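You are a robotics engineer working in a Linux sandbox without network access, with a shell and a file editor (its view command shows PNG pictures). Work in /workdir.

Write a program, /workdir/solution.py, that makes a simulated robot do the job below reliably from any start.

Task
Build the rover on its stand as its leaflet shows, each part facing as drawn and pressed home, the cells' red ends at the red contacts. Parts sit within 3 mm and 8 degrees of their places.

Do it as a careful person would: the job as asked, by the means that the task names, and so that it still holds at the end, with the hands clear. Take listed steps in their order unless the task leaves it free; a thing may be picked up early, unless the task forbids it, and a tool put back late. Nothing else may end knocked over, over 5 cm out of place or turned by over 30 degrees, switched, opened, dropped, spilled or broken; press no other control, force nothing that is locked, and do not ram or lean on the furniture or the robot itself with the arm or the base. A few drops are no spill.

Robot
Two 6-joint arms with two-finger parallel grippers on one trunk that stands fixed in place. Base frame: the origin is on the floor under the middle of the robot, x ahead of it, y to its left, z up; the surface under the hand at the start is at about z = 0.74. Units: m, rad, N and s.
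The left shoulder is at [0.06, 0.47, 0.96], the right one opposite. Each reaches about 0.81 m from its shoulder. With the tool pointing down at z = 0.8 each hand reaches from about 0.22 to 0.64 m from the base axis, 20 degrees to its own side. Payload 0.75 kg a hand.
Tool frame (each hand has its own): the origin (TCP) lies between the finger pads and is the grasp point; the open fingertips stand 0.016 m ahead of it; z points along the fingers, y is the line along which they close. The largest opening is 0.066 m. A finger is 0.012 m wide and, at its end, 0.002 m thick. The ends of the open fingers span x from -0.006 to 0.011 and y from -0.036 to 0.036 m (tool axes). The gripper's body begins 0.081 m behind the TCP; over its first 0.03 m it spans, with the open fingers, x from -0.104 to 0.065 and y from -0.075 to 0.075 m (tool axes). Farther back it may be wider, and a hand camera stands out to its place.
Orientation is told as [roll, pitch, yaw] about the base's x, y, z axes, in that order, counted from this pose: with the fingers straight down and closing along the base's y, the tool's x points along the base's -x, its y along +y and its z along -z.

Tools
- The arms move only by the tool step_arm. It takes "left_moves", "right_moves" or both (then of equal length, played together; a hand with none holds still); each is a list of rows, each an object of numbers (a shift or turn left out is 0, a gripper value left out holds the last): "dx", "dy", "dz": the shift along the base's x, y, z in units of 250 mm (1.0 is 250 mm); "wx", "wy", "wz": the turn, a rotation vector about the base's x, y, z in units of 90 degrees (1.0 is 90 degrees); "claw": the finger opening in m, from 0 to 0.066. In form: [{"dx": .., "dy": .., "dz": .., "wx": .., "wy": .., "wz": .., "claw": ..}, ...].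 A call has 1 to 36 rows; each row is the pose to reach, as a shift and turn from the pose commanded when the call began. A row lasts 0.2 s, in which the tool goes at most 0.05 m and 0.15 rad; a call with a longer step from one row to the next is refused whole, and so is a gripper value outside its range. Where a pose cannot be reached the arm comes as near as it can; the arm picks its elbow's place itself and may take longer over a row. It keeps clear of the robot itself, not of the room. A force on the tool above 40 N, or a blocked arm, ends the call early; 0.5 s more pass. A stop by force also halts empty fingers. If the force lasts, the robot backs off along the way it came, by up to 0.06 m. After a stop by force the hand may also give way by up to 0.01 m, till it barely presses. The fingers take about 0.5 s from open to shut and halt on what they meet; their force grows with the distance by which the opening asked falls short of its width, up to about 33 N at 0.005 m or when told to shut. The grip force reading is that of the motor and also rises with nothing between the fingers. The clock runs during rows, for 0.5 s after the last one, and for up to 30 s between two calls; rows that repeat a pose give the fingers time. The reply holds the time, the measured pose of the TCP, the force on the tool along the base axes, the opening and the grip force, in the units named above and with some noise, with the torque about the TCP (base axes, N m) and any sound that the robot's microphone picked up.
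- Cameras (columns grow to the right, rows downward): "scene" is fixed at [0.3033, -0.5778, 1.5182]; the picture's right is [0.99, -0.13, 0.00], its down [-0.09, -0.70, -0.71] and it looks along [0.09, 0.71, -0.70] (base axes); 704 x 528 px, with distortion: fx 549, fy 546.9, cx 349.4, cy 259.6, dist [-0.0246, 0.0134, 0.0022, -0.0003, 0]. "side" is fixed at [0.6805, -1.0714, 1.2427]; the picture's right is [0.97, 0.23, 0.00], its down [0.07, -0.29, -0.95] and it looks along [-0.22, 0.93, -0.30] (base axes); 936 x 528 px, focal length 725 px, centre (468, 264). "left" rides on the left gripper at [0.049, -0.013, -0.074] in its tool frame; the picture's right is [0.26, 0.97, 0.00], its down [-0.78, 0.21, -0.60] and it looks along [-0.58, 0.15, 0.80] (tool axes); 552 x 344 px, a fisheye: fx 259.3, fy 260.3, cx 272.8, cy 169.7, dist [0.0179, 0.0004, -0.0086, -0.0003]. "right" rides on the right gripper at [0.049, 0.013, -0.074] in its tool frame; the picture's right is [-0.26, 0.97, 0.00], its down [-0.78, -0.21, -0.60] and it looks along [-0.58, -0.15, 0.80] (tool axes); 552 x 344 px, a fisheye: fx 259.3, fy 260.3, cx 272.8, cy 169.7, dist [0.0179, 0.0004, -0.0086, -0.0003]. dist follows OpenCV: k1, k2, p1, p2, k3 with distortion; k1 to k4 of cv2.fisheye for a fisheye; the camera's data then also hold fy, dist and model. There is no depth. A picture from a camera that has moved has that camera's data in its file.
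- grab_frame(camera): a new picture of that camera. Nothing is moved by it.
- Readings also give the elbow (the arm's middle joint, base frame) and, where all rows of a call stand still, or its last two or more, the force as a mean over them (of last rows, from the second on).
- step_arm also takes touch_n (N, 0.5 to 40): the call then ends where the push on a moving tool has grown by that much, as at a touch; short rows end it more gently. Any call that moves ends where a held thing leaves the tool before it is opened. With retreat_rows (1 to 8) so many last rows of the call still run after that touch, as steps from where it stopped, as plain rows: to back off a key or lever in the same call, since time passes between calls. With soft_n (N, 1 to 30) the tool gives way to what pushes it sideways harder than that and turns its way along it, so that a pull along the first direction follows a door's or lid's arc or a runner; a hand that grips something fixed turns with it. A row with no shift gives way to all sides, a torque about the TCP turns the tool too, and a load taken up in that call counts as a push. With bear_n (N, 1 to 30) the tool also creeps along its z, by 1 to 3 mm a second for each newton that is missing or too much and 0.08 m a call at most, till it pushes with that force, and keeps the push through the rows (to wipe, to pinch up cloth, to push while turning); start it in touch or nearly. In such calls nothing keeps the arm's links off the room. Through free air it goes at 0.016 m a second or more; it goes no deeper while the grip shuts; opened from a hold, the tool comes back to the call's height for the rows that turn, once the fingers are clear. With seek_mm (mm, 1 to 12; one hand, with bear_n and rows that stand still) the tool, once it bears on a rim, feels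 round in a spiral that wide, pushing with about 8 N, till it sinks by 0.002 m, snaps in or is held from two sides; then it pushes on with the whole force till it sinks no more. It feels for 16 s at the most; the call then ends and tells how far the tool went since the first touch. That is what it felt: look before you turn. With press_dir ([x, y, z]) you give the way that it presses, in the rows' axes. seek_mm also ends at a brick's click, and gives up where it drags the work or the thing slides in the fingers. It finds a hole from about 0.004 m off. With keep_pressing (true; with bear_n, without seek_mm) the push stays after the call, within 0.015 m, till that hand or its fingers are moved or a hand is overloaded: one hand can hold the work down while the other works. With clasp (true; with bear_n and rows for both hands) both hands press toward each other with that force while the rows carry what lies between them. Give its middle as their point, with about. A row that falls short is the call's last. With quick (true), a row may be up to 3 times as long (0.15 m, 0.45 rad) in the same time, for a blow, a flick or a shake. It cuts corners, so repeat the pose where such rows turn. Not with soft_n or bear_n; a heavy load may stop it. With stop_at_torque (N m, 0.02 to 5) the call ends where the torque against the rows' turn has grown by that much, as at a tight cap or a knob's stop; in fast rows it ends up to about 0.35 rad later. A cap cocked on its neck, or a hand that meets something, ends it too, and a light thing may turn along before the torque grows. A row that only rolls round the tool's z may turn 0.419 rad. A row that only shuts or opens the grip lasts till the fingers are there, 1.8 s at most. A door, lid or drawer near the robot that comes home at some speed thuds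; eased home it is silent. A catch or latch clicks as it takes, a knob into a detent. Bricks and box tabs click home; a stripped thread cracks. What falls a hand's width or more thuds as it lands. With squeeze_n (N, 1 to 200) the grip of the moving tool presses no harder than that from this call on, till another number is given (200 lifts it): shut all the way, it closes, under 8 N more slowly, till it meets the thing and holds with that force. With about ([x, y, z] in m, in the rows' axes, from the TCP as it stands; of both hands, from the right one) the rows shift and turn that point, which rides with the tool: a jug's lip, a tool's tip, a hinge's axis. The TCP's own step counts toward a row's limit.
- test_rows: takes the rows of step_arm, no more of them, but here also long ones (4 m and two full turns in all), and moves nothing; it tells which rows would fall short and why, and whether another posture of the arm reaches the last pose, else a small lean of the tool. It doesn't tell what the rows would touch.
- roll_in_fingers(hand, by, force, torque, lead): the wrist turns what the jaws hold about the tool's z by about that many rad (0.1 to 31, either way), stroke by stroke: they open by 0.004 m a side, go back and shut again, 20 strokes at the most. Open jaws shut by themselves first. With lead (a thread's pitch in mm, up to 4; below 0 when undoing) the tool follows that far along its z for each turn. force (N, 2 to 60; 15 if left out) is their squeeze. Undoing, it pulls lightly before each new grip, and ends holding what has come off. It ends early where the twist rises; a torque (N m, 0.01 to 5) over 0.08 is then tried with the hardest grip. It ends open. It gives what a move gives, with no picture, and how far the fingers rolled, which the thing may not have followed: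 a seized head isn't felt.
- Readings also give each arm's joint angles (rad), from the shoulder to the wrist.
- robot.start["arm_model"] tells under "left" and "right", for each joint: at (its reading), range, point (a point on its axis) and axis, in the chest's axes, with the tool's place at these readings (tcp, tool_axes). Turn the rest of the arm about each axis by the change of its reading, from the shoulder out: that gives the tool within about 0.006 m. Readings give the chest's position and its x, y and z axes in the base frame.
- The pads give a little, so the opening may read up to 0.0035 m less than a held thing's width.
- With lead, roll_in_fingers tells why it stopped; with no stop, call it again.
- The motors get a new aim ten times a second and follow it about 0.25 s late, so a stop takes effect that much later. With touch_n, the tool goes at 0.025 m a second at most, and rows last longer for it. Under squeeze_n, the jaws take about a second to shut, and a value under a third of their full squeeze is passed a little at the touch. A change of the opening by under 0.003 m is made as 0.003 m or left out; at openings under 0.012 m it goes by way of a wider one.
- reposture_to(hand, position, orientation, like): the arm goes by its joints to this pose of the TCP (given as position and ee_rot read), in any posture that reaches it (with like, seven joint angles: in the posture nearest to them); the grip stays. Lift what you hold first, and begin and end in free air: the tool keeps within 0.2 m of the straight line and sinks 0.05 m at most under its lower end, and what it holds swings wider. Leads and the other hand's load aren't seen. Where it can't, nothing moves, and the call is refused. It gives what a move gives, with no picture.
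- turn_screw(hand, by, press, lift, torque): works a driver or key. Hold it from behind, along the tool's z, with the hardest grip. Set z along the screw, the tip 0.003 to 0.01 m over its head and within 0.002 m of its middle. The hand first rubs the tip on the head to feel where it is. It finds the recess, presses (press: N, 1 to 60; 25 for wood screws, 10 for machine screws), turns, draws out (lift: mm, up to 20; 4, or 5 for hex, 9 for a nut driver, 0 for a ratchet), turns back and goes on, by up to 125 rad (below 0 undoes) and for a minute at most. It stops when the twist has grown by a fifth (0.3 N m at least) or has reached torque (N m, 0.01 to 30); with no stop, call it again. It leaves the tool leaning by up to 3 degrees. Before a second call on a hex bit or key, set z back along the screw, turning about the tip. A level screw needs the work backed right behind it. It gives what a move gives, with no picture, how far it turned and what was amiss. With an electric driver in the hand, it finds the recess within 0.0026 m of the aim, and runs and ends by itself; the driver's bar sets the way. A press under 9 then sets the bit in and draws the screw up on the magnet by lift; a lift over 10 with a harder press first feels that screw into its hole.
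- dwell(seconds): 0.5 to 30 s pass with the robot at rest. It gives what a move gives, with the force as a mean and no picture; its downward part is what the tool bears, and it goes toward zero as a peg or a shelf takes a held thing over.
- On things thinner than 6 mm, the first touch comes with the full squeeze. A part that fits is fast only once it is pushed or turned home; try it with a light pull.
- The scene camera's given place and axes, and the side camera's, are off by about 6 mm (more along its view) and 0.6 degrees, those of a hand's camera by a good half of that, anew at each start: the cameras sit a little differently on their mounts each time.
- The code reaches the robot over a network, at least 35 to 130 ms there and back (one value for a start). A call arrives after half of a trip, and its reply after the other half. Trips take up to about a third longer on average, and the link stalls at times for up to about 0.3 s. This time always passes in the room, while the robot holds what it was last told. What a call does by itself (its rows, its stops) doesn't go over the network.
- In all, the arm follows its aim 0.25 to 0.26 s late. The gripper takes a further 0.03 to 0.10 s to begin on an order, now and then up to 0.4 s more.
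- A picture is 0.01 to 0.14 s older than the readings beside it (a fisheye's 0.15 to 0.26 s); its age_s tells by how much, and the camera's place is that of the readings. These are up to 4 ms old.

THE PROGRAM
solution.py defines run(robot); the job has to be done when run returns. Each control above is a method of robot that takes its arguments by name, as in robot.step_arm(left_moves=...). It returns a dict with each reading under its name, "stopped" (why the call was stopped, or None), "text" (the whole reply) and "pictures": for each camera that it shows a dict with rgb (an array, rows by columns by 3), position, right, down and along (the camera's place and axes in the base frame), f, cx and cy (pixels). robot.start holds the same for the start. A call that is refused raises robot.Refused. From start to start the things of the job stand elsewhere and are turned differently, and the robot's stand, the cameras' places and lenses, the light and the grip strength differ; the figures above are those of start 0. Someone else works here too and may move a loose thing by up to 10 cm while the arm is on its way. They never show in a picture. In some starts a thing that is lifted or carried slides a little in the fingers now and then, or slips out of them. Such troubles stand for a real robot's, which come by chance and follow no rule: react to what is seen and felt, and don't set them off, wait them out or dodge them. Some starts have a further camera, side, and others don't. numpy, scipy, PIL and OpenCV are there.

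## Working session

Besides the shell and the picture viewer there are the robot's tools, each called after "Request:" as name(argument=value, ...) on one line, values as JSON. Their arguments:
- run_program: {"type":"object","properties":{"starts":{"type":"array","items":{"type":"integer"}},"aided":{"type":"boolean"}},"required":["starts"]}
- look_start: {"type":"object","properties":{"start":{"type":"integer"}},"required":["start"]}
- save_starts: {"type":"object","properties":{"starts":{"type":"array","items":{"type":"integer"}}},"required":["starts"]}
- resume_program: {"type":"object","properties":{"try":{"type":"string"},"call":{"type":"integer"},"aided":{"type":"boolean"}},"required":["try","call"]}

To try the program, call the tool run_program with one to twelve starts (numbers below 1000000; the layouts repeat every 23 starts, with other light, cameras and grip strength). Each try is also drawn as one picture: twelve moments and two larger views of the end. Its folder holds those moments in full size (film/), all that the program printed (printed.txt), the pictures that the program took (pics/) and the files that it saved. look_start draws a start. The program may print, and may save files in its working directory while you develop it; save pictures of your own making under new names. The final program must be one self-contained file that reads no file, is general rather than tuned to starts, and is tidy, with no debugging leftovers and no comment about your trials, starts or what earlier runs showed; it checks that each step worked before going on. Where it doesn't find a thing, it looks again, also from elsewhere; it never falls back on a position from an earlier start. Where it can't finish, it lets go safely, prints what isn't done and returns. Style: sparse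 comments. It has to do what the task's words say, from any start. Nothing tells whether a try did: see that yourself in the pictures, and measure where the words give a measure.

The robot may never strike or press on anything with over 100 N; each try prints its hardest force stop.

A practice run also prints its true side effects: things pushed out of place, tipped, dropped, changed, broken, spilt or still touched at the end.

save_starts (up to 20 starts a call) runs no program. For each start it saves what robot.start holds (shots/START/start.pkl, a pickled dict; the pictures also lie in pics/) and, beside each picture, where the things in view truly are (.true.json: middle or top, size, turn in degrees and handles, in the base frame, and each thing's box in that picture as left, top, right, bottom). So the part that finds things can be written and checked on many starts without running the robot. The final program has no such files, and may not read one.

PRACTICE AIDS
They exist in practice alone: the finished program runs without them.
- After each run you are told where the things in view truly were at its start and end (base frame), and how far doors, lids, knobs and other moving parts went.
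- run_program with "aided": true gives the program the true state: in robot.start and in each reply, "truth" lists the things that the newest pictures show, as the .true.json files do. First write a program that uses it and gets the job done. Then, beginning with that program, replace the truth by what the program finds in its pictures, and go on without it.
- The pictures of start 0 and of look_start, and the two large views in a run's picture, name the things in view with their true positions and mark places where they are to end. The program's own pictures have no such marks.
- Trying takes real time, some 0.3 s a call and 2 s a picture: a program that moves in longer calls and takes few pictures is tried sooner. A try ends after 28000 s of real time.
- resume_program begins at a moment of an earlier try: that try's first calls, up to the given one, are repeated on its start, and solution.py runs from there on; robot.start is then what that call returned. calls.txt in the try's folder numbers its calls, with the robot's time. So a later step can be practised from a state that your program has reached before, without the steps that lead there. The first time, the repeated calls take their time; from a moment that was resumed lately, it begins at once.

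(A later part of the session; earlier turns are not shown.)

```bash
cd /workdir; cat src/d_vis.py
```

```text
# ---------------------------------------------------------------- pictures

class Picture:
    """A camera picture; T is the camera's pose in whatever frame the caller works in."""

    def __init__(self, data):
        self.rgb = data["rgb"]
        self.focal = np.array([data["f"], data.get("fy", data["f"])])
        self.centre = np.array([data["cx"], data["cy"]])
        self.dist = np.array(data.get("dist", np.zeros(5)), float)
        self.fisheye = data.get("model") == "fisheye"
        u, _, v = np.linalg.svd(np.array([data["right"], data["down"], data["along"]]).T)
        self.T = pose(np.array(data["position"]) * 1000, u @ v)
        self.size = np.array(self.rgb.shape[1::-1])
        self.smooth = cv2.GaussianBlur(self.rgb.astype(np.float32), (0, 0), 0.6)
        self.grey = np.array([125, 120, 125], np.float32)
        self.bodies = []

    def posed(self, T, bodies):
        """The same picture with its camera's pose and the bodies known to be in it."""
        other = copy.copy(self)
        for cached in ("backdrop", "clues"):
            vars(other).pop(cached, None)
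        other.T, other.bodies = T, bodies
        other.balance()
        return other

    def balance(self):
        """Takes the white balance from where the mat should show."""
        points = np.array([(x, y, 0) for x in range(-180, 401, 20) for y in range(-380, 381, 20)], float)
        points = points[self.inside(self.project(points), 10)]
        colour = cast(self.bodies, self.T[:3, 3], unit(points - self.T[:3, 3]))[1]
        points = points[colour == COLOUR_NAMES.index("mat")]
        if len(points) >= 25:
            self.grey = np.median(sample(self.smooth, self.project(points)), 0)

    def backdrop(self):
        """Depth and colour of the known bodies at each pixel."""
        u, v = np.meshgrid(*(np.arange(0.5, n, 2) for n in self.size))
        pixels = np.c_[u.ravel(), v.ravel()]
        depth, colour, _, _ = cast(self.bodies, self.T[:3, 3], self.rays(pixels))
        depth[~self.inside(pixels, 1)] = 0
        return [x.reshape(u.shape).repeat(2, 0).repeat(2, 1)[:self.size[1], :self.size[0]]
                for x in (np.minimum(depth, 5000).astype(np.float32), colour.astype(np.int8))]

    def clues(self):
        return Clues(self, self.T[:3, 3] + self.T[:3, 2], 1000)

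    def hint(self, colours):
        """Where the picture shows these colours, or without any, edges, that nothing known explains."""
        if colours:
            return np.max([self.clues.favour(COLOUR_NAMES.index(c)) for c in colours], 0).clip(0)
        edges = np.linalg.norm(cv2.GaussianBlur(self.clues.edges, (0, 0), 1.5), axis=2)
        plain = (self.clues.favour(COLOUR_NAMES.index("grey")) > -0.7) & (self.backdrop[1] >= 0)
        return cv2.GaussianBlur((edges - 0.15).clip(0) * plain, (0, 0), 3)

    def tones(self, rgb):
        """Brightness and two hue coordinates, measured against the mat."""
        x = rgb / self.grey
        mean = x.mean(-1)
        return np.stack([np.log(mean + 0.12), (x[..., 0] - x[..., 1]) / (mean + 0.25),
                         ((x[..., 0] + x[..., 1]) / 2 - x[..., 2]) / (mean + 0.25)], -1)

    def project(self, points):
        x, y, z = ((np.atleast_2d(points) - self.T[:3, 3]) @ self.T[:3, :3]).T
        d = self.dist
        if self.fisheye:
            r = np.maximum(np.hypot(x, y), 1e-9)
            a = np.minimum(np.arctan2(r, z), 1.6)
            s = a * (1 + a * a * (d[0] + a * a * (d[1] + a * a * (d[2] + a * a * d[3])))) / r
            s = np.where(a < 1.3, s, 3 / r)
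            return np.c_[x * s, y * s] * self.focal + self.centre
        x, y = np.clip(np.array([x, y]) / np.maximum(z, 1e-3), -1.5, 1.5)
        r2 = x * x + y * y
        s = 1 + r2 * (d[0] + r2 * (d[1] + r2 * d[4]))
        return np.c_[x * s + 2 * d[2] * x * y + d[3] * (r2 + 2 * x * x),
                     y * s + 2 * d[3] * x * y + d[2] * (r2 + 2 * y * y)] * self.focal + self.centre

    def rays(self, pixels):
        x, y = ((np.atleast_2d(pixels) - self.centre) / self.focal).T
        d = self.dist
        if self.fisheye:
            r = np.maximum(np.hypot(x, y), 1e-9)
            a = r
            for _ in range(5):
                a = r / (1 + a * a * (d[0] + a * a * (d[1] + a * a * (d[2] + a * a * d[3]))))
            return np.c_[x * np.sin(a) / r, y * np.sin(a) / r, np.cos(a)] @ self.T[:3, :3].T
        u, v = x, y
        for _ in range(5):
            r2 = u * u + v * v
            s = 1 + r2 * (d[0] + r2 * (d[1] + r2 * d[4]))
            u, v = ((x - 2 * d[2] * u * v - d[3] * (r2 + 2 * u * u)) / s,
                    (y - 2 * d[3] * u * v - d[2] * (r2 + 2 * v * v)) / s)
        return unit(np.c_[u, v, np.ones_like(u)]) @ self.T[:3, :3].T

    def inside(self, pixels, margin=3):
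        ok = ((pixels >= margin) & (pixels <= self.size - 1 - margin)).all(-1)
        if self.fisheye:
            ok &= np.linalg.norm(pixels - self.centre, axis=-1) < 0.485 * self.size[0] - margin
        return ok

    def on_plane(self, pixels, z):
        rays = self.rays(pixels)
        return self.T[:3, 3] + rays * ((z - self.T[2, 3]) / np.minimum(rays[:, 2], -1e-3))[:, None]


def likeness(tones, colours):
    """How well each row of tones suits that row's colour, from 0 to 1."""
    z = (tones - TONE_MEANS[colours][:, None]) @ TONE_SCALES[colours]
    return 1 / (1 + ((z * z).sum(-1) / 9) ** 2)


def density(tones, colour):
    z = (tones - TONE_MEANS[colour].astype(np.float32)) @ TONE_SCALES[colour].astype(np.float32)
    x = 1 / (1 + np.einsum("...i,...i->...", z, z) / 5)
    return (x * x) ** 2 * np.float32(np.linalg.det(TONE_SCALES[colour]))


def sample(image, pixels):
    flat = pixels.reshape(-1, 2).astype(np.float32)
    padded = np.resize(flat, (len(flat) // 512 + 1, 512, 2))
    values = cv2.remap(image, padded, None, cv2.INTER_LINEAR, borderMode=cv2.BORDER_REPLICATE)
    return values.reshape(-1, *image.shape[2:])[:len(flat)].reshape(*pixels.shape[:-1], *image.shape[2:])


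class Outline:
    """The edge points of a body that a picture should show, with their matches in it."""

    def __init__(self, picture, shape, T, others=(), gap=3.0):
        self.picture = picture
        eye = picture.T[:3, 3]
        local = shape.points - apply(inv(T), eye)
        facing = (shape.normals * local[:, None]).sum(2) < 0
        reach = np.linalg.norm(local, axis=1)
        index = np.flatnonzero((shape.sharp | (facing[:, 0] != facing[:, 1]))
                               & (shape.lot * gap < shape.spacing * picture.focal[0] / reach))
        X = apply(T, shape.points[index])
        pixels = picture.project(X)
        along = picture.project(X + 0.1 * shape.tangents[index] @ T[:3, :3].T) - pixels
        keep = picture.inside(pixels) & (np.linalg.norm(along, axis=1) * reach[index] > 0.03 * picture.focal[0])
        index, pixels, across = index[keep], pixels[keep], unit(along[keep])[:, ::-1] * (1, -1)
        probes = pixels + np.array([-0.12, 0.12, -1.8, 1.8])[:, None, None] * across
        hits = cast([(shape, T), *others], eye, picture.rays(probes.reshape(-1, 2)))
        depth, colour, normal, body = (h.reshape(4, len(index), *h.shape[1:]) for h in hits)
        depth = np.minimum(depth, 1e5)
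        step = np.abs(depth[0] - depth[1]) > 1.5 + reach[index] * 0.005
        keep = ((np.abs(depth[:2].min(0) - reach[index]) < 0.5 + reach[index] * 0.006)
                & ((colour[0] != colour[1]) | step | ((normal[0] * normal[1]).sum(1) < 0.75))
                & ~(colour == COLOUR_NAMES.index("blind")).any(0))
        clean = [(colour[k] == colour[k + 2]) & (((normal[k] * normal[k + 2]).sum(1) > 0.5) | (body[k] < 0)) for k in (0, 1)]
        self.index, self.pixels, self.across = index[keep], pixels[keep], across[keep]
        self.points = shape.points[self.index]
        self.sides = colour[:2, keep].T
        self.upward = normal[:2, keep, 2].T
        self.clean = (clean[0] & clean[1])[keep]

    def match(self, width):
        """Looks across each edge point for the likeliest colour steps."""
        pace = 0.5 if width <= 4 else 1.0
        offsets = np.arange(-width - 3, width + 3.01, pace)
        grid = self.pixels[:, None] + offsets[None, :, None] * self.across[:, None]
        along = (self.across[:, ::-1] * (1, -1))[:, None]
        profile = sum(sample(self.picture.smooth, grid + k * along) for k in (-1.2, 0, 1.2)) / 3
        k = int(1 / pace)
        slope = np.zeros_like(profile)
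        slope[:, k:-k] = profile[:, 2 * k:] - profile[:, :-2 * k]
        size = np.linalg.norm(slope, axis=2)
        before, after = np.roll(size, 1, 1), np.roll(size, -1, 1)
        peak = (size > before) & (size >= after) & (np.abs(offsets) <= width)
        fine = offsets + pace * 0.5 * (before - after) / np.minimum(before + after - 2 * size, -1e-6)
        score = peak * self.plausible(profile, size, 2 * k)
        best = np.argsort(-score, 1)[:, :5]
        self.offsets, self.scores = np.take_along_axis(fine, best, 1), np.take_along_axis(score, best, 1)
        self.offsets[self.scores <= 0] = 0
        self.scores *= np.where(self.clean, 1, 0.3)[:, None]
        return self

    def plausible(self, profile, size, k):
        tones = self.picture.tones(profile)
        near, far = np.roll(tones, k, 1), np.roll(tones, -k, 1)
        a, b = self.sides.T
        fits = []
        for own, other, here in ((a, b, near), (b, a, far)):
            known = likeness(here, own)
            rival = likeness(here, other)
            fits.append(np.where((own < 0)[:, None], 0.8 - 0.7 * rival, known / np.maximum(known + 0.5 * rival * (own != other)[:, None], 0.7)))
        return fits[0] * fits[1] * np.where(a == b, 0.4, 1.5)[:, None] * size ** 2 / (size ** 2 + 12 ** 2)

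    def linear(self, T):
        """Where the points lie across their edges at pose T, and how that changes with a nudge."""
        X = apply(T, self.points)
        pixels = self.picture.project(X)
        gradient = np.stack([((self.picture.project(X + 0.01 * e) - pixels) * self.across).sum(1) * 100
                             for e in (EX, EY, EZ)], 1)
        return ((pixels - self.pixels) * self.across).sum(1), np.c_[gradient, np.cross(X - T[:3, 3], gradient)]

    def assign(self, now, sigma):
        """Weight and residual of each point, its matches weighed by how near they lie."""
        gaps = self.offsets - now[:, None]
        w = self.scores * np.exp(-0.5 * (gaps / sigma) ** 2)
        total = w.sum(1)
        return total / (total + 0.15), (w * gaps).sum(1) / (total + 1e-9)


def belief(shift, turn, R=np.eye(3)):
    """Information matrix for standard errors in mm and degrees along the axes R."""
    blocks = [R @ np.diag(1 / np.broadcast_to(s, 3) ** 2.0) @ R.T for s in (np.array(shift), np.array(turn) * DEG)]
    return np.block([[blocks[0], np.zeros((3, 3))], [np.zeros((3, 3)), blocks[1]]])


def fit_edges(shape, T, views, prior, widths=(8, 4, 2), anchor=None, gap=3.0, slack=(0.6, 0.3), rim=False):
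    """Fits a body's pose to (picture, other bodies) views; gives the pose, its information and the outlines.

    slack is how far the views may disagree, in mm and degrees; with rim only clear silhouette edges count."""
    anchor = T if anchor is None else anchor
    slack = belief(*slack) if len(views) > 1 else belief(0.02, 0.01)
    own = [T] * len(views)
    for width in widths:
        outlines = [Outline(p, shape, A, others, gap).match(width) for (p, others), A in zip(views, own)]
        for o in outlines if rim else ():
            o.scores *= (o.sides[:, :1] != o.sides[:, 1:]) * (o.scores > 0.3)
        lines = [o.linear(A) for o, A in zip(outlines, own)]
        offsets, steps = [between(T, A) for A in own], [np.zeros(6)] * len(views)
        held = prior @ between(T, anchor)
        for sigma in np.geomspace(width * 0.6, max(width * 0.15, 0.45), 8):
            info, pull, terms = np.zeros((6, 6)), held, []
            for outline, (now, J), offset, step in zip(outlines, lines, offsets, steps):
                w, r = outline.assign(now + J @ step, sigma)
                w = w / (1.0 + sigma ** 2)
                H = (J.T * w) @ J
                b, G = J.T @ (w * r) + H @ step, np.linalg.inv(H + slack)
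                info, pull = info + slack @ G @ H, pull + slack @ G @ (b + H @ offset)
                terms.append((G, b - slack @ offset))
            common = np.linalg.solve(info + prior, pull)
            steps = [G @ (b + slack @ common) for G, b in terms]
        T, own = nudged(T, common), [nudged(A, step) for A, step in zip(own, steps)]
        for outline, (now, J), step in zip(outlines, lines, steps):
            outline.weights, outline.residuals = outline.assign(now + J @ step, 0.7)
    return T, (info + info.T) / 2, outlines


# ---------------------------------------------------------------- pose search

def sphere_points(n):
    z, a = 1 - (np.arange(n) + 0.5) * 2 / n, np.arange(n) * 2.399963
    return np.c_[np.sqrt(1 - z * z) * np.cos(a), np.sqrt(1 - z * z) * np.sin(a), z]


class Looks:
    """Samples of a shape's faces and edges as they show from each of many directions."""

    DIRECTIONS, FACES, EDGES = sphere_points(200), 80, 60

    def __init__(self, shape):
        n = len(self.DIRECTIONS)
        self.shape, self.ready = shape, np.zeros(n, bool)
        self.points = np.zeros((n, self.FACES + 2 * self.EDGES, 3), np.float32)
        self.colours, self.area, self.length = np.zeros((n, self.FACES), int), np.zeros(n), np.zeros(n)
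        self.usual_area, self.usual_length = 1.5 * shape.half @ np.roll(shape.half, 1), 5 * shape.half.sum()

    def index(self, directions):
        index = (directions @ self.DIRECTIONS.T).argmax(1)
        for k in np.unique(index[~self.ready[index]]):
            self.draw(k)
        return index

    def draw(self, k):
        shape, R = self.shape, swing(EZ, self.DIRECTIONS[k])
        eye = shape.middle + R[:, 2] * (120 + 3 * shape.radius)
        flat = (shape.vertices - shape.middle) @ R[:, :2]
        low, size = flat.min(0), np.ptp(flat, axis=0)
        lattice = (np.arange(600)[:, None] * (0.754878, 0.569840)) % 1
        rays = unit(shape.middle + (low + lattice * size) @ R[:, :2].T - eye)
        depth, which, _ = shape.cast(eye, rays)
        hit = np.flatnonzero(which >= 0)
        faces = np.resize(hit, self.FACES)
        to = shape.points - eye
        facing = (shape.normals * to[:, None]).sum(2) < 0
        weight = np.where(facing[:, 0] != facing[:, 1], 1, 0.5 * (shape.sharp & facing[:, 0]))
        weight = weight * np.linalg.norm(np.cross(shape.tangents, R[:, 2]), axis=1)
        edges = np.flatnonzero(shape.lot < weight)
        edges = edges[shape.cast(eye, unit(to[edges]))[0] > np.linalg.norm(to[edges], axis=1) - 0.5]
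        self.area[k], self.length[k] = size.prod() * len(hit) / 600, len(edges) * shape.spacing
        edges = edges[np.linspace(0, len(edges) - 1, self.EDGES).astype(int)]
        self.points[k] = np.vstack([eye + rays[faces] * depth[faces, None], shape.points[edges],
                                    shape.points[edges] + 0.5 * shape.tangents[edges]])
        self.colours[k], self.ready[k] = shape.colours[which[faces]], True


class Clues:
    """What speaks for a body near a spot in a picture: colours and edges that the known bodies don't explain."""

    def __init__(self, picture, spot, radius):
        self.picture, self.maps = picture, {}
        self.scale = picture.focal[0] / np.linalg.norm(spot - picture.T[:3, 3])
        centre, half = picture.project(spot)[0], 1.3 * radius * self.scale + 8
        self.low = np.clip(centre - half, 0, picture.size - 8).astype(int)
        self.high = np.clip(centre + half, self.low + 8, picture.size).astype(int)
        window = np.s_[self.low[1]:self.high[1], self.low[0]:self.high[0]]
        self.depth, known = (x[window] for x in picture.backdrop)
        self.rgb = picture.smooth[window]
        self.tones = picture.tones(self.rgb)
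        self.usual = 0.02
        for colour, name in enumerate(COLOUR_NAMES):
            here = cv2.blur((known == colour).astype(np.float32), (5, 5))
            self.usual = self.usual + (np.minimum(2 * here, 1) * 0.6 + (0.1 if name == "mat" else 0.01)) * density(self.tones, colour)
        gx, gy = (cv2.Sobel(self.rgb, -1, *d, scale=1 / 8) for d in ((1, 0), (0, 1)))
        xx, yy, xy = (gx * gx).sum(2), (gy * gy).sum(2), (gx * gy).sum(2)
        floor = 6 + 6 * np.percentile(xx + yy, 35)
        drawn = cv2.morphologyEx(known.astype(np.uint8), cv2.MORPH_GRADIENT, np.ones((5, 5))) > 0
        self.edges = np.stack([yy - xx, -2 * xy], -1) * (np.where(drawn, np.float32(0.3), 1) / (xx + yy + floor))[..., None]

    def favour(self, colour):
        p = density(self.tones, colour)
        return (p - self.usual) / (p + self.usual)

    def blurred(self, colours, blur):
        if (colours, blur) not in self.maps:
            maps = np.dstack([self.favour(c) for c in colours] + [self.edges * np.float32(np.hypot(1, blur / 2))])
            self.maps[colours, blur] = cv2.GaussianBlur(maps, (0, 0), blur)
        return self.maps[colours, blur]

    def scores(self, looks, Ts, spread):
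        """Colour and edge support for each pose, about 1 at best; spread is the poses' error in mm."""
        colours = np.unique(looks.shape.colours)
        maps = self.blurred(tuple(colours), 2.0 ** np.clip(np.round(np.log2(0.5 * spread * self.scale)), -1, 3))
        eye, R, p = self.picture.T[:3, 3], Ts[:, :3, :3], Ts[:, :3, 3]
        index = looks.index(np.einsum("hji,hj->hi", R, eye - p) - looks.shape.middle)
        points = looks.points[index] @ R.transpose(0, 2, 1) + p[:, None]
        pixels = self.picture.project(points.reshape(-1, 3)).reshape(len(Ts), -1, 2) - self.low
        n, m = looks.FACES, looks.FACES + looks.EDGES
        at = np.clip(pixels[:, :m] + 0.5, 0, self.high - self.low - 1)
        u, v = at.astype(int).transpose(2, 0, 1)
        shown = (np.abs(at - pixels[:, :m]).max(2) < 2) & (self.depth[v, u] > np.linalg.norm(points[:, :m] - eye, axis=2) - 3 - spread)
        faces = maps[v[:, :n], u[:, :n], np.searchsorted(colours, looks.colours[index])]
        dx, dy = unit(pixels[:, m:] - pixels[:, n:m]).transpose(2, 0, 1)
        edges = maps[v[:, n:], u[:, n:], -2] * (dx * dx - dy * dy) + maps[v[:, n:], u[:, n:], -1] * 2 * dx * dy
        return ((faces * shown[:, :n]).mean(1) * looks.area[index] / looks.usual_area,
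                ((edges - 0.15) * shown[:, n:]).mean(1) * looks.length[index] / looks.usual_length)


def jittered(Ts, centre, shift, turn, copies):
    """Copies of each pose, moved at random about a point of the body; the first copy stays."""
    size = RANDOM.uniform(0.3, 1, (len(Ts), copies, 2, 1)) * (RANDOM.random((len(Ts), copies, 2, 1)) < 0.8)
    size[:, 0] = 0
    steps = RANDOM.normal(size=(len(Ts), copies, 2, 3)) * size
    R = Rotation.from_rotvec((steps[:, :, 1] * turn).reshape(-1, 3)).as_matrix().reshape(len(Ts), copies, 3, 3) @ Ts[:, None, :3, :3]
    return poses((Ts[:, :3, :3] @ centre + Ts[:, :3, 3])[:, None] + steps[:, :, 0] * shift - R @ centre, R)


def anneal(score, Ts, centre, shifts, turns, copies=24):
    """Lets each pose climb score(poses, spread) in ever smaller random steps; the best comes first."""
    for shift, turn in zip(shifts, turns):
        tried = jittered(Ts, centre, shift, turn * DEG, copies)
        scores = score(tried.reshape(-1, 4, 4), np.max(shift)).reshape(len(Ts), copies)
        Ts = tried[np.arange(len(Ts)), scores.argmax(1)]
    order = np.argsort(-scores.max(1))
    return Ts[order], scores.max(1)[order]
```

```bash
cd /workdir; cat src/e_arm.py src/f_bench.py
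```

```text
# ---------------------------------------------------------------- arms

SAG = np.array([0, 2.5, 2.5, 7, 7, 50]) / 1000
PLAY = np.array([1.5, 9, 5, 2, 3, 2]) / 1000


def gravity_torque(chain, q):
    upper, fore, _, R, elbow, wrist = chain.links(q)
    J, tcp, torque = chain.jacobian(q), wrist + R[:, 2] * HAND_LENGTH, np.zeros(6)
    for mass, at, joints in ((0.8, chain.shoulder + upper @ (20, 0, 206), 2), (0.75, elbow + fore[:, 2] * 190, 3),
                             (0.12, wrist + R[:, 2] * 45, 5), (0.6, tcp + R @ (-24, 0, -90), 6)):
        weight = -9.81e-3 * mass * EZ
        torque[:joints] += (np.r_[weight, np.cross(at - tcp, weight)] @ J)[:joints]
    return torque


class Calibration:
    """Where the fingers truly are at given joint readings, learnt from pictures of the chassis."""

    LOCAL = np.array([0.04, 0.06, 0.06, 0.15, 0.15, 0.2]) * DEG
    SPAN = np.array([0.25, 0.25, 0.3, 0.5, 0.5, 0.7])

    def __init__(self, chain):
        self.chain, self.offsets, self.sightings = chain, np.zeros(6), []

    def features(self, q):
        """The nudges that each source of error, at its usual size, gives the tool."""
        q = q + self.offsets
        upper, fore, _, R, _, wrist = self.chain.links(q)
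        J, torque, nothing = self.chain.jacobian(q), gravity_torque(self.chain, q), np.zeros((3, 2))
        lever = wrist + R[:, 2] * HAND_LENGTH - self.chain.shoulder
        return np.hstack([
            J * np.array([1, 1.5, 2, 3, 3, 3]) * DEG,
            np.r_[np.diag([12.0, 12, 3]), np.zeros((3, 3))],
            np.array([np.r_[np.cross(e, lever), e] for e in (EX, EY)]).T * 0.3 * DEG,
            np.r_[np.c_[upper[:, 2], fore[:, 2]], nothing] * 2,
            np.r_[R, np.zeros((3, 3))] * 2,
            np.r_[nothing, R[:, :2]] * 0.5 * DEG,
            (J * torque)[:, 1:] * np.array([0.2, 0.5, 2, 2, 5]) * DEG,
            (J * np.tanh(torque / (1, 1, 1, 0.05, 0.05, 0.01)))[:, 3:] * 0.5 * DEG]), J * self.LOCAL

    def kinship(self, a, b):
        return np.exp(-0.5 * (((a[:, None] - b) / self.SPAN) ** 2).sum(2)).repeat(6, 0).repeat(6, 1)

    def add(self, q, T, info):
        self.sightings = self.sightings[:12] + self.sightings[12:][-70:] + [(q, T, info)]
        self.qs = np.array([q for q, _, _ in self.sightings])
        for again in (True, False):
            F, local = (np.vstack(x) for x in zip(*map(self.features, self.qs)))
            covariance = F @ F.T + local @ local.T * self.kinship(self.qs, self.qs)
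            errors = []
            for k, (q, T, info) in enumerate(self.sightings):
                rows = slice(6 * k, 6 * k + 6)
                covariance[rows, rows] += (np.linalg.inv(info + belief(50, 20)) + np.linalg.inv(belief(0.2, 0.08))
                                           + 0.3 * local[rows] @ local[rows].T)
                errors.append(between(self.chain.forward(q + self.offsets), T) + self.chain.jacobian(q + self.offsets) @ self.offsets)
            self.F, self.local, self.inverse = F, local, np.linalg.inv(covariance)
            self.weights = self.inverse @ np.concatenate(errors)
            if again:
                self.offsets = (F.T @ self.weights)[:6] * np.array([1, 1.5, 2, 3, 3, 3]) * DEG

    def predict(self, q):
        """The tool's pose and its covariance."""
        T, (F, local) = self.chain.forward(q + self.offsets), self.features(q)
        covariance = F @ F.T + 1.3 * local @ local.T
        if not self.sightings:
            return T, covariance
        shared = F @ self.F.T + local @ self.local.T * self.kinship(q[None], self.qs)
        step = shared @ self.weights - self.chain.jacobian(q + self.offsets) @ self.offsets
        return nudged(T, step), covariance - shared @ self.inverse @ shared.T


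class Link:
    """The robot and its latest readings."""

    def __init__(self, robot):
        self.robot, self.reply = robot, robot.start

    def step(self, **arguments):
        self.reply = self.robot.step_arm(**arguments)
        return self.reply

    def picture(self, camera):
        return Picture(self.robot.grab_frame(camera=camera)["pictures"][camera])


class Arm:
    def __init__(self, link, name):
        self.link, self.name, self.side = link, name, -1 if name == "left" else 1
        start = link.reply
        shoulder = np.array(start["chest position"]) + np.array(start["arm_model"][name]["point"][1]) @ np.array(start["chest axes"])
        self.motors = Chain(self.side, shoulder * 1000)
        self.mount, self.hand = nominal_mount(self.side), hand_spheres(self.side)
        self.lag, self.rest = np.zeros(6), self.q
        self.grey, self.load = None, None
        self.home = self.motors.solve(pose((300, -480 * self.side, 1010), TOOL_DOWN))[0]
        self.set_origin(pose())

    def set_origin(self, T):
        self.chain = Chain(self.side, apply(inv(T), self.motors.shoulder), -rotvec(T)[2])
        self.calibration = Calibration(self.chain)

    def reading(self, name):
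        return np.array(self.link.reply[f"{self.name}_{name}"])

    @property
    def q(self):
        R = Rotation.from_euler("xyz", self.reading("ee_rot")).as_matrix() @ TOOL_DOWN
        return self.motors.solve(pose(self.reading("position") * 1000, R))[0]

    @property
    def gap(self):
        return float(self.reading("finger_gap")) * 1000

    @property
    def tool(self):
        return self.calibration.predict(self.q)[0]

    def joints(self, T):
        q = self.chain.solve(T)[0] - self.calibration.offsets
        for _ in range(3):
            J = self.chain.jacobian(q + self.calibration.offsets)
            q = q + np.clip(np.linalg.solve(J, between(self.calibration.predict(q)[0], T)), -0.1, 0.1)
        return q

    def strain(self, Ts):
        """Rough joint readings for many tool poses, and how awkward each is; inf where out of reach."""
        true, reach = self.chain.solve(Ts)
        q = true - self.calibration.offsets
        room = np.minimum(q - JOINT_RANGE[:, 0], JOINT_RANGE[:, 1] - q)
        room[..., 2] = np.minimum(room[..., 2], np.minimum(q[..., 2], true[..., 2]) - 0.46)
        room[..., 3] -= 0.5
        room[..., 4] = np.minimum(room[..., 4], q[..., 4] - 0.2)
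        cost = (np.maximum(1 - room / (0.2, 0.1, 0.4, 0.6, 0.3, 0.3), 0) ** 2).sum(-1)
        *_, fore, _, R, _, wrist = self.chain.links(true)
        block = R @ (-80, 0, HAND_LENGTH - 104)
        folded = np.linalg.norm(block - fore[..., 2] * np.minimum((block * fore[..., 2]).sum(-1), 0)[..., None], axis=-1) < 85
        return q, np.where((room.min(-1) > 0.04) & (reach > 280) & ~folded, cost, np.inf)

    def spheres(self, Ts, gap):
        """Spheres that fill the hand at each tool pose."""
        centres, radii, opening = self.hand
        local = centres + (np.asarray(gap, float)[..., None] * opening / 2)[..., None] * EY
        return local @ np.swapaxes(Ts[..., :3, :3], -1, -2) + Ts[..., None, :3, 3], radii

    def limb(self, q):
        """Spheres along the forearm."""
        *_, elbow, wrist = self.chain.links(q + self.calibration.offsets)
        return elbow[..., None, :] + (wrist - elbow)[..., None, :] * np.linspace(0, 0.8, 5)[:, None], np.full(5, 50.0)

    def spaced(self, path, pace):
        """Joint angles for the rows along a path, eased at both ends."""
        fine = np.vstack([np.linspace(a, b, int(np.abs(b - a).max() / 0.02) + 2) for a, b in zip(path, path[1:])])
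        Ts = self.motors.forward(fine)
        turn = np.linalg.norm(np.diff(Ts[:, :3, :3], axis=0), axis=(1, 2)) / np.sqrt(2)
        shift = np.linalg.norm(np.diff(Ts[:, :3, 3], axis=0), axis=1)
        length = np.r_[0, np.cumsum(np.max([shift / 45, turn / 0.14, np.abs(np.diff(fine, axis=0)).max(1) / 0.2], 0) / pace + 1e-9)]
        n = int(np.ceil(length[-1] + (1 if length[-1] > 1 else 0)))
        strides = np.r_[0.5, np.ones(n - 2), 0.5] if n > 1 else np.ones(1)
        marks = np.cumsum(strides) / strides.sum() * length[-1]
        return np.stack([np.interp(marks, length, column) for column in fine.T], 1)

    def aim(self, q, lag):
        return self.motors.forward(q - SAG * gravity_torque(self.motors, q) + lag)

    def rows(self, start, aims, claw):
        rows = []
        for aim in aims:
            step = between(start, aim) / (250, 250, 250, np.pi / 2, np.pi / 2, np.pi / 2)
            rows.append(dict(zip(("dx", "dy", "dz", "wx", "wy", "wz"), step.tolist())))
            if claw is not None:
                rows[-1]["claw"] = float(np.clip(claw, 0, 66)) / 1000
        return {f"{self.name}_moves": rows}

    def follow(self, path, pace=1.0, claw=None, hold=1, **options):
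        """Runs through joint waypoints, allowing for sag and friction; False if that was cut short."""
        begin = self.q
        lag = np.clip(self.lag - (begin - self.rest), -PLAY, PLAY)
        start, aims, anchor, asked = self.aim(begin, lag), [], begin, lag
        for q in self.spaced([begin, *path], pace):
            moved = np.abs(q - anchor) > 0.0004
            asked, anchor = np.where(moved, PLAY * np.sign(q - anchor), asked), np.where(moved, q, anchor)
            aim, before = self.aim(q, asked), aims[-1] if aims else start
            if (np.array(apart(before, aim)) > (49, 0.147)).any():
                aims.append(nudged(before, between(before, aim) / 2))
            aims.append(aim)
        aims += aims[-1:] * hold
        done = True
        while aims and done:
            count = 20 if len(aims) > 22 else min(len(aims), 22)
            reply = self.link.step(**self.rows(start, aims[:count], claw), **options)
            done = not reply["stopped"] and "out of reach" not in reply["text"]
            start, aims = aims[count - 1], aims[count:]
        self.rest = self.q
        left = np.where(np.abs(path[-1] - begin) > 0.03, 0, path[-1] - self.rest)
        self.lag = np.clip(asked + left, -PLAY, PLAY) * done
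        return done

    def stay(self, rows=1, claw=None, **options):
        return self.link.step(**self.rows(np.eye(4), [np.eye(4)] * rows, claw), **options)

    def glide(self, T, pace=0.5, **options):
        """Goes to a tool pose in a straight line."""
        now = self.tool
        step = between(now, T)
        count = int(np.linalg.norm(step[:3]) / 20) + 1
        return self.follow([self.joints(nudged(now, step * k / count)) for k in range(1, count + 1)], pace, **options)

    def settle(self, T, point=(0, 0, 0), tolerance=0.5, loose=None, tries=5):
        """Steers a point of the tool to its place at pose T, caring little about the loose direction."""
        W = np.diag([1, 1, 1, 30, 30, 30.0])
        if loose is not None:
            W[:3, :3] -= 0.8 * np.outer(loose, loose)
        for attempt in range(tries + 1):
            q, now = self.q, self.tool
            error = W @ between(now @ pose(point), T @ pose(point))
            miss = max(np.linalg.norm(error[:3]), np.linalg.norm(error[3:]))
            if miss < tolerance or attempt == tries:
                return miss
            J = self.chain.jacobian(q + self.calibration.offsets)
            J[:3] += np.cross(J[3:].T, now[:3, :3] @ point).T
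            J = W @ J
            step = np.linalg.solve(J, error)
            # The big joints stick when they turn back, so small errors are left to the others.
            free = ~((PLAY > 0.004) & (step * self.lag < 0) & (np.abs(step) < 0.006))
            step = np.zeros(6)
            step[free] = np.linalg.lstsq(J[:, free], error, rcond=None)[0]
            if not self.follow([q + np.clip(step, -0.1, 0.1)]):
                return np.inf


# ---------------------------------------------------------------- the bench

class Trouble(Exception):
    """A step didn't work."""


CHASSIS, FIXTURES, BENCH = Shape(chassis()), Shape(fixtures(), 2), Shape(bench(), 20)
LEAFLET, LEAFLET_FOOT, LEAFLET_LEAN = Shape(leaflet(), 5), Shape(leaflet_foot(), 10), pose(R=rot(30.5 * DEG * EY))
STATION = [(CHASSIS, pose()), (FIXTURES, pose()), (BENCH, pose())]
looks_of = functools.cache(Looks)


@functools.cache
def finger_shape(gap, colour="blind"):
    return Shape(fingers(gap, colour), 1 if colour == "black" else 10)


def supporter(shape, clues, edge_share=1.0):
    """A function that scores poses of a shape by the mean support of several pictures."""
    def score(Ts, spread):
        total = 0
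        for clue in clues:
            faces, edges = clue.scores(looks_of(shape), Ts, spread)
            total = total + faces + edge_share * edges
        return total / len(clues)
    return score


def find_station(picture):
    """The station's pose in the base frame, and the picture posed in the station's."""
    picture = picture.posed(shifted(picture.T, (-450, 0, -740)), [(BENCH, pose())])
    score = supporter(CHASSIS, [Clues(picture, np.zeros(3), 600)])
    Ts = np.array([pose((x, y, 0), rot(EZ * yaw * DEG)) for x in range(-120, 121, 15)
                   for y in range(-300, 301, 15) for yaw in (-15, 0, 15)])
    Ts = Ts[np.argsort(-score(Ts, 16))[:6]]
    Ts, scores = anneal(score, Ts, CHASSIS.middle, np.outer([12, 8, 5, 3, 2], (1, 1, 0.3)), np.outer([6, 4, 2, 1, 1], EZ))
    T, _, (outline,) = fit_edges(CHASSIS, Ts[0], [(picture, [])], belief(10, (0.6, 0.6, 3)), (4, 3, 2), gap=2)
    if scores[0] < 0.1 or outline.weights.mean() < 0.15:
        raise Trouble("the chassis isn't in sight")
    eye, seen = picture.T[:3, 3], apply(T, 57 * EZ)
    seen = eye + (seen - eye) * (eye[2] - 57) / (eye[2] - seen[2])
    return pose(seen + (450, 0, 683), rot(EZ * rotvec(T)[2])), picture.posed(inv(T) @ picture.T, STATION)


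class Bench:
    """The two arms and what is known of the things around them."""

    def __init__(self, robot, parts):
        self.link = Link(robot)
        self.arms = [Arm(self.link, name) for name in ("left", "right")]
        self.parts, self.scene_camera, self.margin = parts, None, 45
        self.easel = [(LEAFLET, pose((170, y, 0)) @ LEAFLET_LEAN) for y in (-200, 200)]

    def other(self, arm):
        return self.arms[1 - self.arms.index(arm)]

    def bodies(self, *but):
        return STATION + self.easel + [(part.shape, part.T) for part in self.parts
                                       if part.T is not None and not part.holder and part not in but]

    def hands(self, *but):
        """The fingers and what they hold, as bodies."""
        found = []
        for arm in self.arms:
            tool = arm.tool
            found.append((finger_shape(round(arm.gap) or -2), tool))
            if arm.load and arm.load not in but:
                found.append((arm.load.shape, tool @ arm.load.grip))
        return found

    # ------------------------------------------------------------ moving

    def bulk(self, arm, q, gap=None):
        """Spheres that fill an arm's hand, forearm and load at many joint readings."""
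        Ts = arm.chain.forward(q + arm.calibration.offsets)
        error = between(arm.chain.forward(q[0] + arm.calibration.offsets), arm.calibration.predict(q[0])[0])
        Ts[:, :3, 3] += error[:3]
        groups = [arm.spheres(Ts, arm.gap if gap is None else gap), arm.limb(q)]
        if arm.load:
            points = apply(arm.load.grip, arm.load.skin)
            groups.append((points @ Ts[:, :3, :3].transpose(0, 2, 1) + Ts[:, None, :3, 3], np.ones(len(points))))
        return np.concatenate([c for c, _ in groups], 1), np.concatenate([r for _, r in groups])

    def room(self, arm, q, gap=None):
        """Clearance from the bench, the things on it and the other arm."""
        centres, radii = self.bulk(arm, q, gap)
        other = self.other(arm)
        theirs, sizes = self.bulk(other, other.q[None])
        return np.minimum(clearance(self.bodies(), centres, radii, self.margin + 5), sphere_gap(centres, radii, theirs[0], sizes))

    def route(self, arm, goal, gap=None):
        """Joint waypoints that keep clear of everything, or None."""
        begin = arm.q
        ends = [self.room(arm, q[None], gap)[0] for q in (begin, goal)]
        lifts = [np.array([0, -a, b, 0, 0, 0]) for a, b in ((0, 0), (0.12, 0.04), (0.25, 0.15), (0.45, 0.4))]
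        routes = [[begin, begin + a, goal + b, goal] for a in lifts for b in lifts]
        routes.sort(key=lambda r: np.abs(np.diff(r, axis=0)).sum())
        for _ in range(120):
            a, b = (lifts[RANDOM.integers(4)] + RANDOM.normal(size=6) * (0.1, 0.05, 0.15, 0.1, 0.15, 0) for _ in "ab")
            middle = (begin + goal) / 2
            middle[:3] += RANDOM.random() * (arm.home[:3] - middle[:3]) + lifts[RANDOM.integers(4)][:3]
            routes.append([begin, begin + a * RANDOM.random(), middle, goal + b * RANDOM.random(), goal])
        best, fallback = -self.margin, None
        for route in routes:
            q = np.vstack([np.linspace(a, b, int((np.abs(b - a) * (40, 40, 30, 15, 15, 8)).max()) + 2) for a, b in zip(route, route[1:])])
            inner = np.array(route[1:-1])
            if (inner[:, 4] < min(0.2, begin[4])).any() or (inner[:, 2] < min(0.5, begin[2])).any() or (
                    np.abs(inner - JOINT_RANGE.mean(1)) > np.ptp(JOINT_RANGE, axis=1) / 2).any():
                continue
            way = np.r_[0, np.cumsum(np.linalg.norm(np.diff(arm.chain.forward(q)[:, :3, 3], axis=0), axis=1))]
            room = self.room(arm, q, gap)
            short = (room - np.minimum(self.margin, np.minimum(ends[0] + 0.2 * way, ends[1] + 0.2 * (way[-1] - way)) - 2)).min()
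            if short >= 0:
                return route[1:]
            if short > best and room.min() >= min(6, min(ends) - 1):
                best, fallback = short, route[1:]
        return fallback

    def travel(self, arm, goal, claw=None, pace=1.0):
        route = self.route(arm, goal, None if claw is None else max(claw, arm.gap))
        if route is None:
            raise Trouble("no free way for the arm")
        if not arm.follow(route, pace, claw):
            raise Trouble("the arm was stopped on its way")

    def park(self, arm):
        if np.abs(arm.q - arm.home)[:3].max() > 0.15:
            self.travel(arm, np.r_[arm.home[:3], 0, arm.home[4], np.clip(arm.q[5], -1.5, 1.5)])

    # ------------------------------------------------------------ seeing

    def viewpoints(self, arm, target, distance, elevation=60, unlike=(), but=()):
        """Joint readings from which the hand's camera has a spot in view, with their costs, best first."""
        directions = sphere_points(260)
        directions = directions[directions[:, 2] > 0.25]
        hidden = cast(self.bodies(*but), target, directions)[0] < distance
        cost = 2 * np.abs(np.arcsin(directions[:, 2]) - elevation * DEG) + 6 * hidden
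        for eye in unlike:
            cost += 4 * np.maximum(1 - np.arccos(np.clip(directions @ unit(eye - target), -1, 1)) / (50 * DEG), 0)
        sight = swing((-0.36, -0.1 * arm.side, 1), EZ)
        R = np.array([swing(EZ, -d) for d in directions])[:, None] @ about(2, np.arange(16) * np.pi / 8) @ sight
        found = []
        for stretch in (1, 1.25, 1.6):
            Ts = poses((target + directions * distance * stretch)[:, None] - R @ arm.mount[:3, 3], R)
            q, strain = arm.strain(Ts)
            total = cost[:, None] + strain + 5 * (stretch - 1) + 0.5 * np.abs(q - arm.q).max(-1)
            found.append(np.c_[total.ravel(), q.reshape(-1, 6)])
        found = np.vstack(found)
        found = found[np.argsort(found[:, 0])[:min(400, np.isfinite(found[:, 0]).sum())]]
        if len(found):
            found = found[self.room(arm, found[:, 1:], None if arm.load else 66) > 0.7 * self.margin]
        return found[:, 1:], found[:, 0]

    def go_to_view(self, arm, target, distance, **wishes):
        for q in self.viewpoints(arm, np.array(target, float), distance, **wishes)[0][:12:3]:
            route = self.route(arm, q, None if arm.load else 66)
            if route and arm.follow(route, claw=None if arm.load else 66):
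                return
        raise Trouble("no place to look from")

    def posed(self, arm, picture, q):
        tool = arm.calibration.predict(q)[0]
        if arm.grey is not None:
            picture.grey = arm.grey
        picture = picture.posed(tool @ arm.mount, self.bodies() + self.hands())
        arm.grey = picture.grey
        return picture

    def look(self, arm):
        """A picture from a hand; where it shows the chassis, it also teaches the arm where it is."""
        picture, q = self.link.picture(arm.name), arm.q
        self.sight_chassis(arm, self.posed(arm, picture, q), q)
        return self.posed(arm, picture, q)

    def sight_chassis(self, arm, picture, q):
        tool, covariance = arm.calibration.predict(q)
        if np.linalg.norm(picture.T[:3, 3] - CHASSIS.middle) > 450:
            return False
        lever = np.eye(6)
        lever[:3, 3:] = np.cross(np.eye(3), -tool[:3, 3]).T
        covariance = lever @ covariance @ lever.T
        doubt, T = np.sqrt(np.trace(covariance[:3, :3])), pose()
        others = [body for body in picture.bodies if body[0] is not CHASSIS]
        if doubt > 6:
            score = supporter(CHASSIS, [Clues(picture.posed(picture.T, [(BENCH, pose())]), CHASSIS.middle, 200)])
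            Ts = np.array([nudged(T, step) for step in RANDOM.multivariate_normal(np.zeros(6), 1.5 * covariance, 600)])
            Ts = Ts[np.argsort(-score(Ts, 16))[:6]]
            T = anneal(score, Ts, CHASSIS.middle, (10, 8, 6, 4, 3, 2, 2, 1), (4, 3, 3, 2, 2, 1.5, 1, 1), 40)[0][0]
        widths = (8, 5, 3, 2) if doubt > 2.5 else (4, 2)
        T, info, (outline,) = fit_edges(CHASSIS, T, [(picture, others)], np.linalg.inv(2 * covariance), widths, pose(), 4)
        if outline.weights.sum() < 60 or outline.weights.mean() < 0.25:
            return False
        arm.calibration.add(q, inv(T) @ tool, lever.T @ (info / 4) @ lever)
        return True

    def overview(self):
        return self.link.picture("scene").posed(self.scene_camera, self.bodies() + self.hands())

    # ------------------------------------------------------------ getting ready

    def set_up(self):
        """Finds the station and the easel and calibrates both arms; gives the pictures taken."""
        for arm in self.arms:
            arm.follow([arm.home], claw=66)
        origin, scene = find_station(self.link.picture("scene"))
        self.scene_camera = scene.T
        for arm in self.arms:
            arm.set_origin(origin)
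        pictures = [scene]
        for arm in self.arms:
            pictures += self.calibrate(arm)
            self.park(arm)
        self.find_easel(pictures)
        self.margin = 20
        return pictures

    def calibrate(self, arm):
        shots = []
        for x, distance, elevation in ((0, 250, 60), (-40, 220, 45), (30, 220, 60), (-30, 210, 75)):
            self.go_to_view(arm, (x, 0, 95), distance - 35, elevation=elevation, unlike=[p.T[:3, 3] for p, _ in shots])
            shots.append((self.posed(arm, self.link.picture(arm.name), arm.q), arm.q))
        self.fit_mount(arm, [picture for picture, _ in shots])
        waiting = shots
        for _ in range(2):
            waiting = [(picture, q) for picture, q in waiting if not self.sight_chassis(arm, self.posed(arm, picture, q), q)]
        if len(waiting) > 2:
            raise Trouble(f"the {arm.name} hand can't make out the chassis")
        return [self.posed(arm, picture, q) for picture, q in shots]

    @staticmethod
    def fit_mount(arm, pictures):
        """Finds how the camera sits on the hand from the outline of the fingers."""
        views = [(picture.posed(arm.mount, []), []) for picture in pictures]
        T = fit_edges(finger_shape(66, "black"), pose(), views, belief(3, 0.3), (30, 16, 8, 4, 2), gap=4, slack=(0.02, 0.01), rim=True)[0]
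        arm.mount = inv(T) @ arm.mount

    def find_easel(self, pictures):
        score = supporter(LEAFLET, [Clues(picture.posed(picture.T, STATION), np.array([300.0, 0, 130]), 700) for picture in pictures])
        Ts = np.array([pose((x, y, 0), rot(EZ * yaw * DEG)) @ LEAFLET_LEAN for x in range(150, 351, 20)
                       for y in range(-250, 251, 25) for yaw in (-20, -10, 0, 10, 20)])
        Ts = Ts[np.argsort(-score(Ts, 30))[:4]]
        T = anneal(score, Ts, np.zeros(3), np.outer([20, 12, 8, 5, 3], (1, 1, 0)), np.outer([6, 4, 2, 1, 1], EZ))[0][0]
        self.easel = [(LEAFLET, T), (LEAFLET_FOOT, T @ inv(LEAFLET_LEAN))]
```

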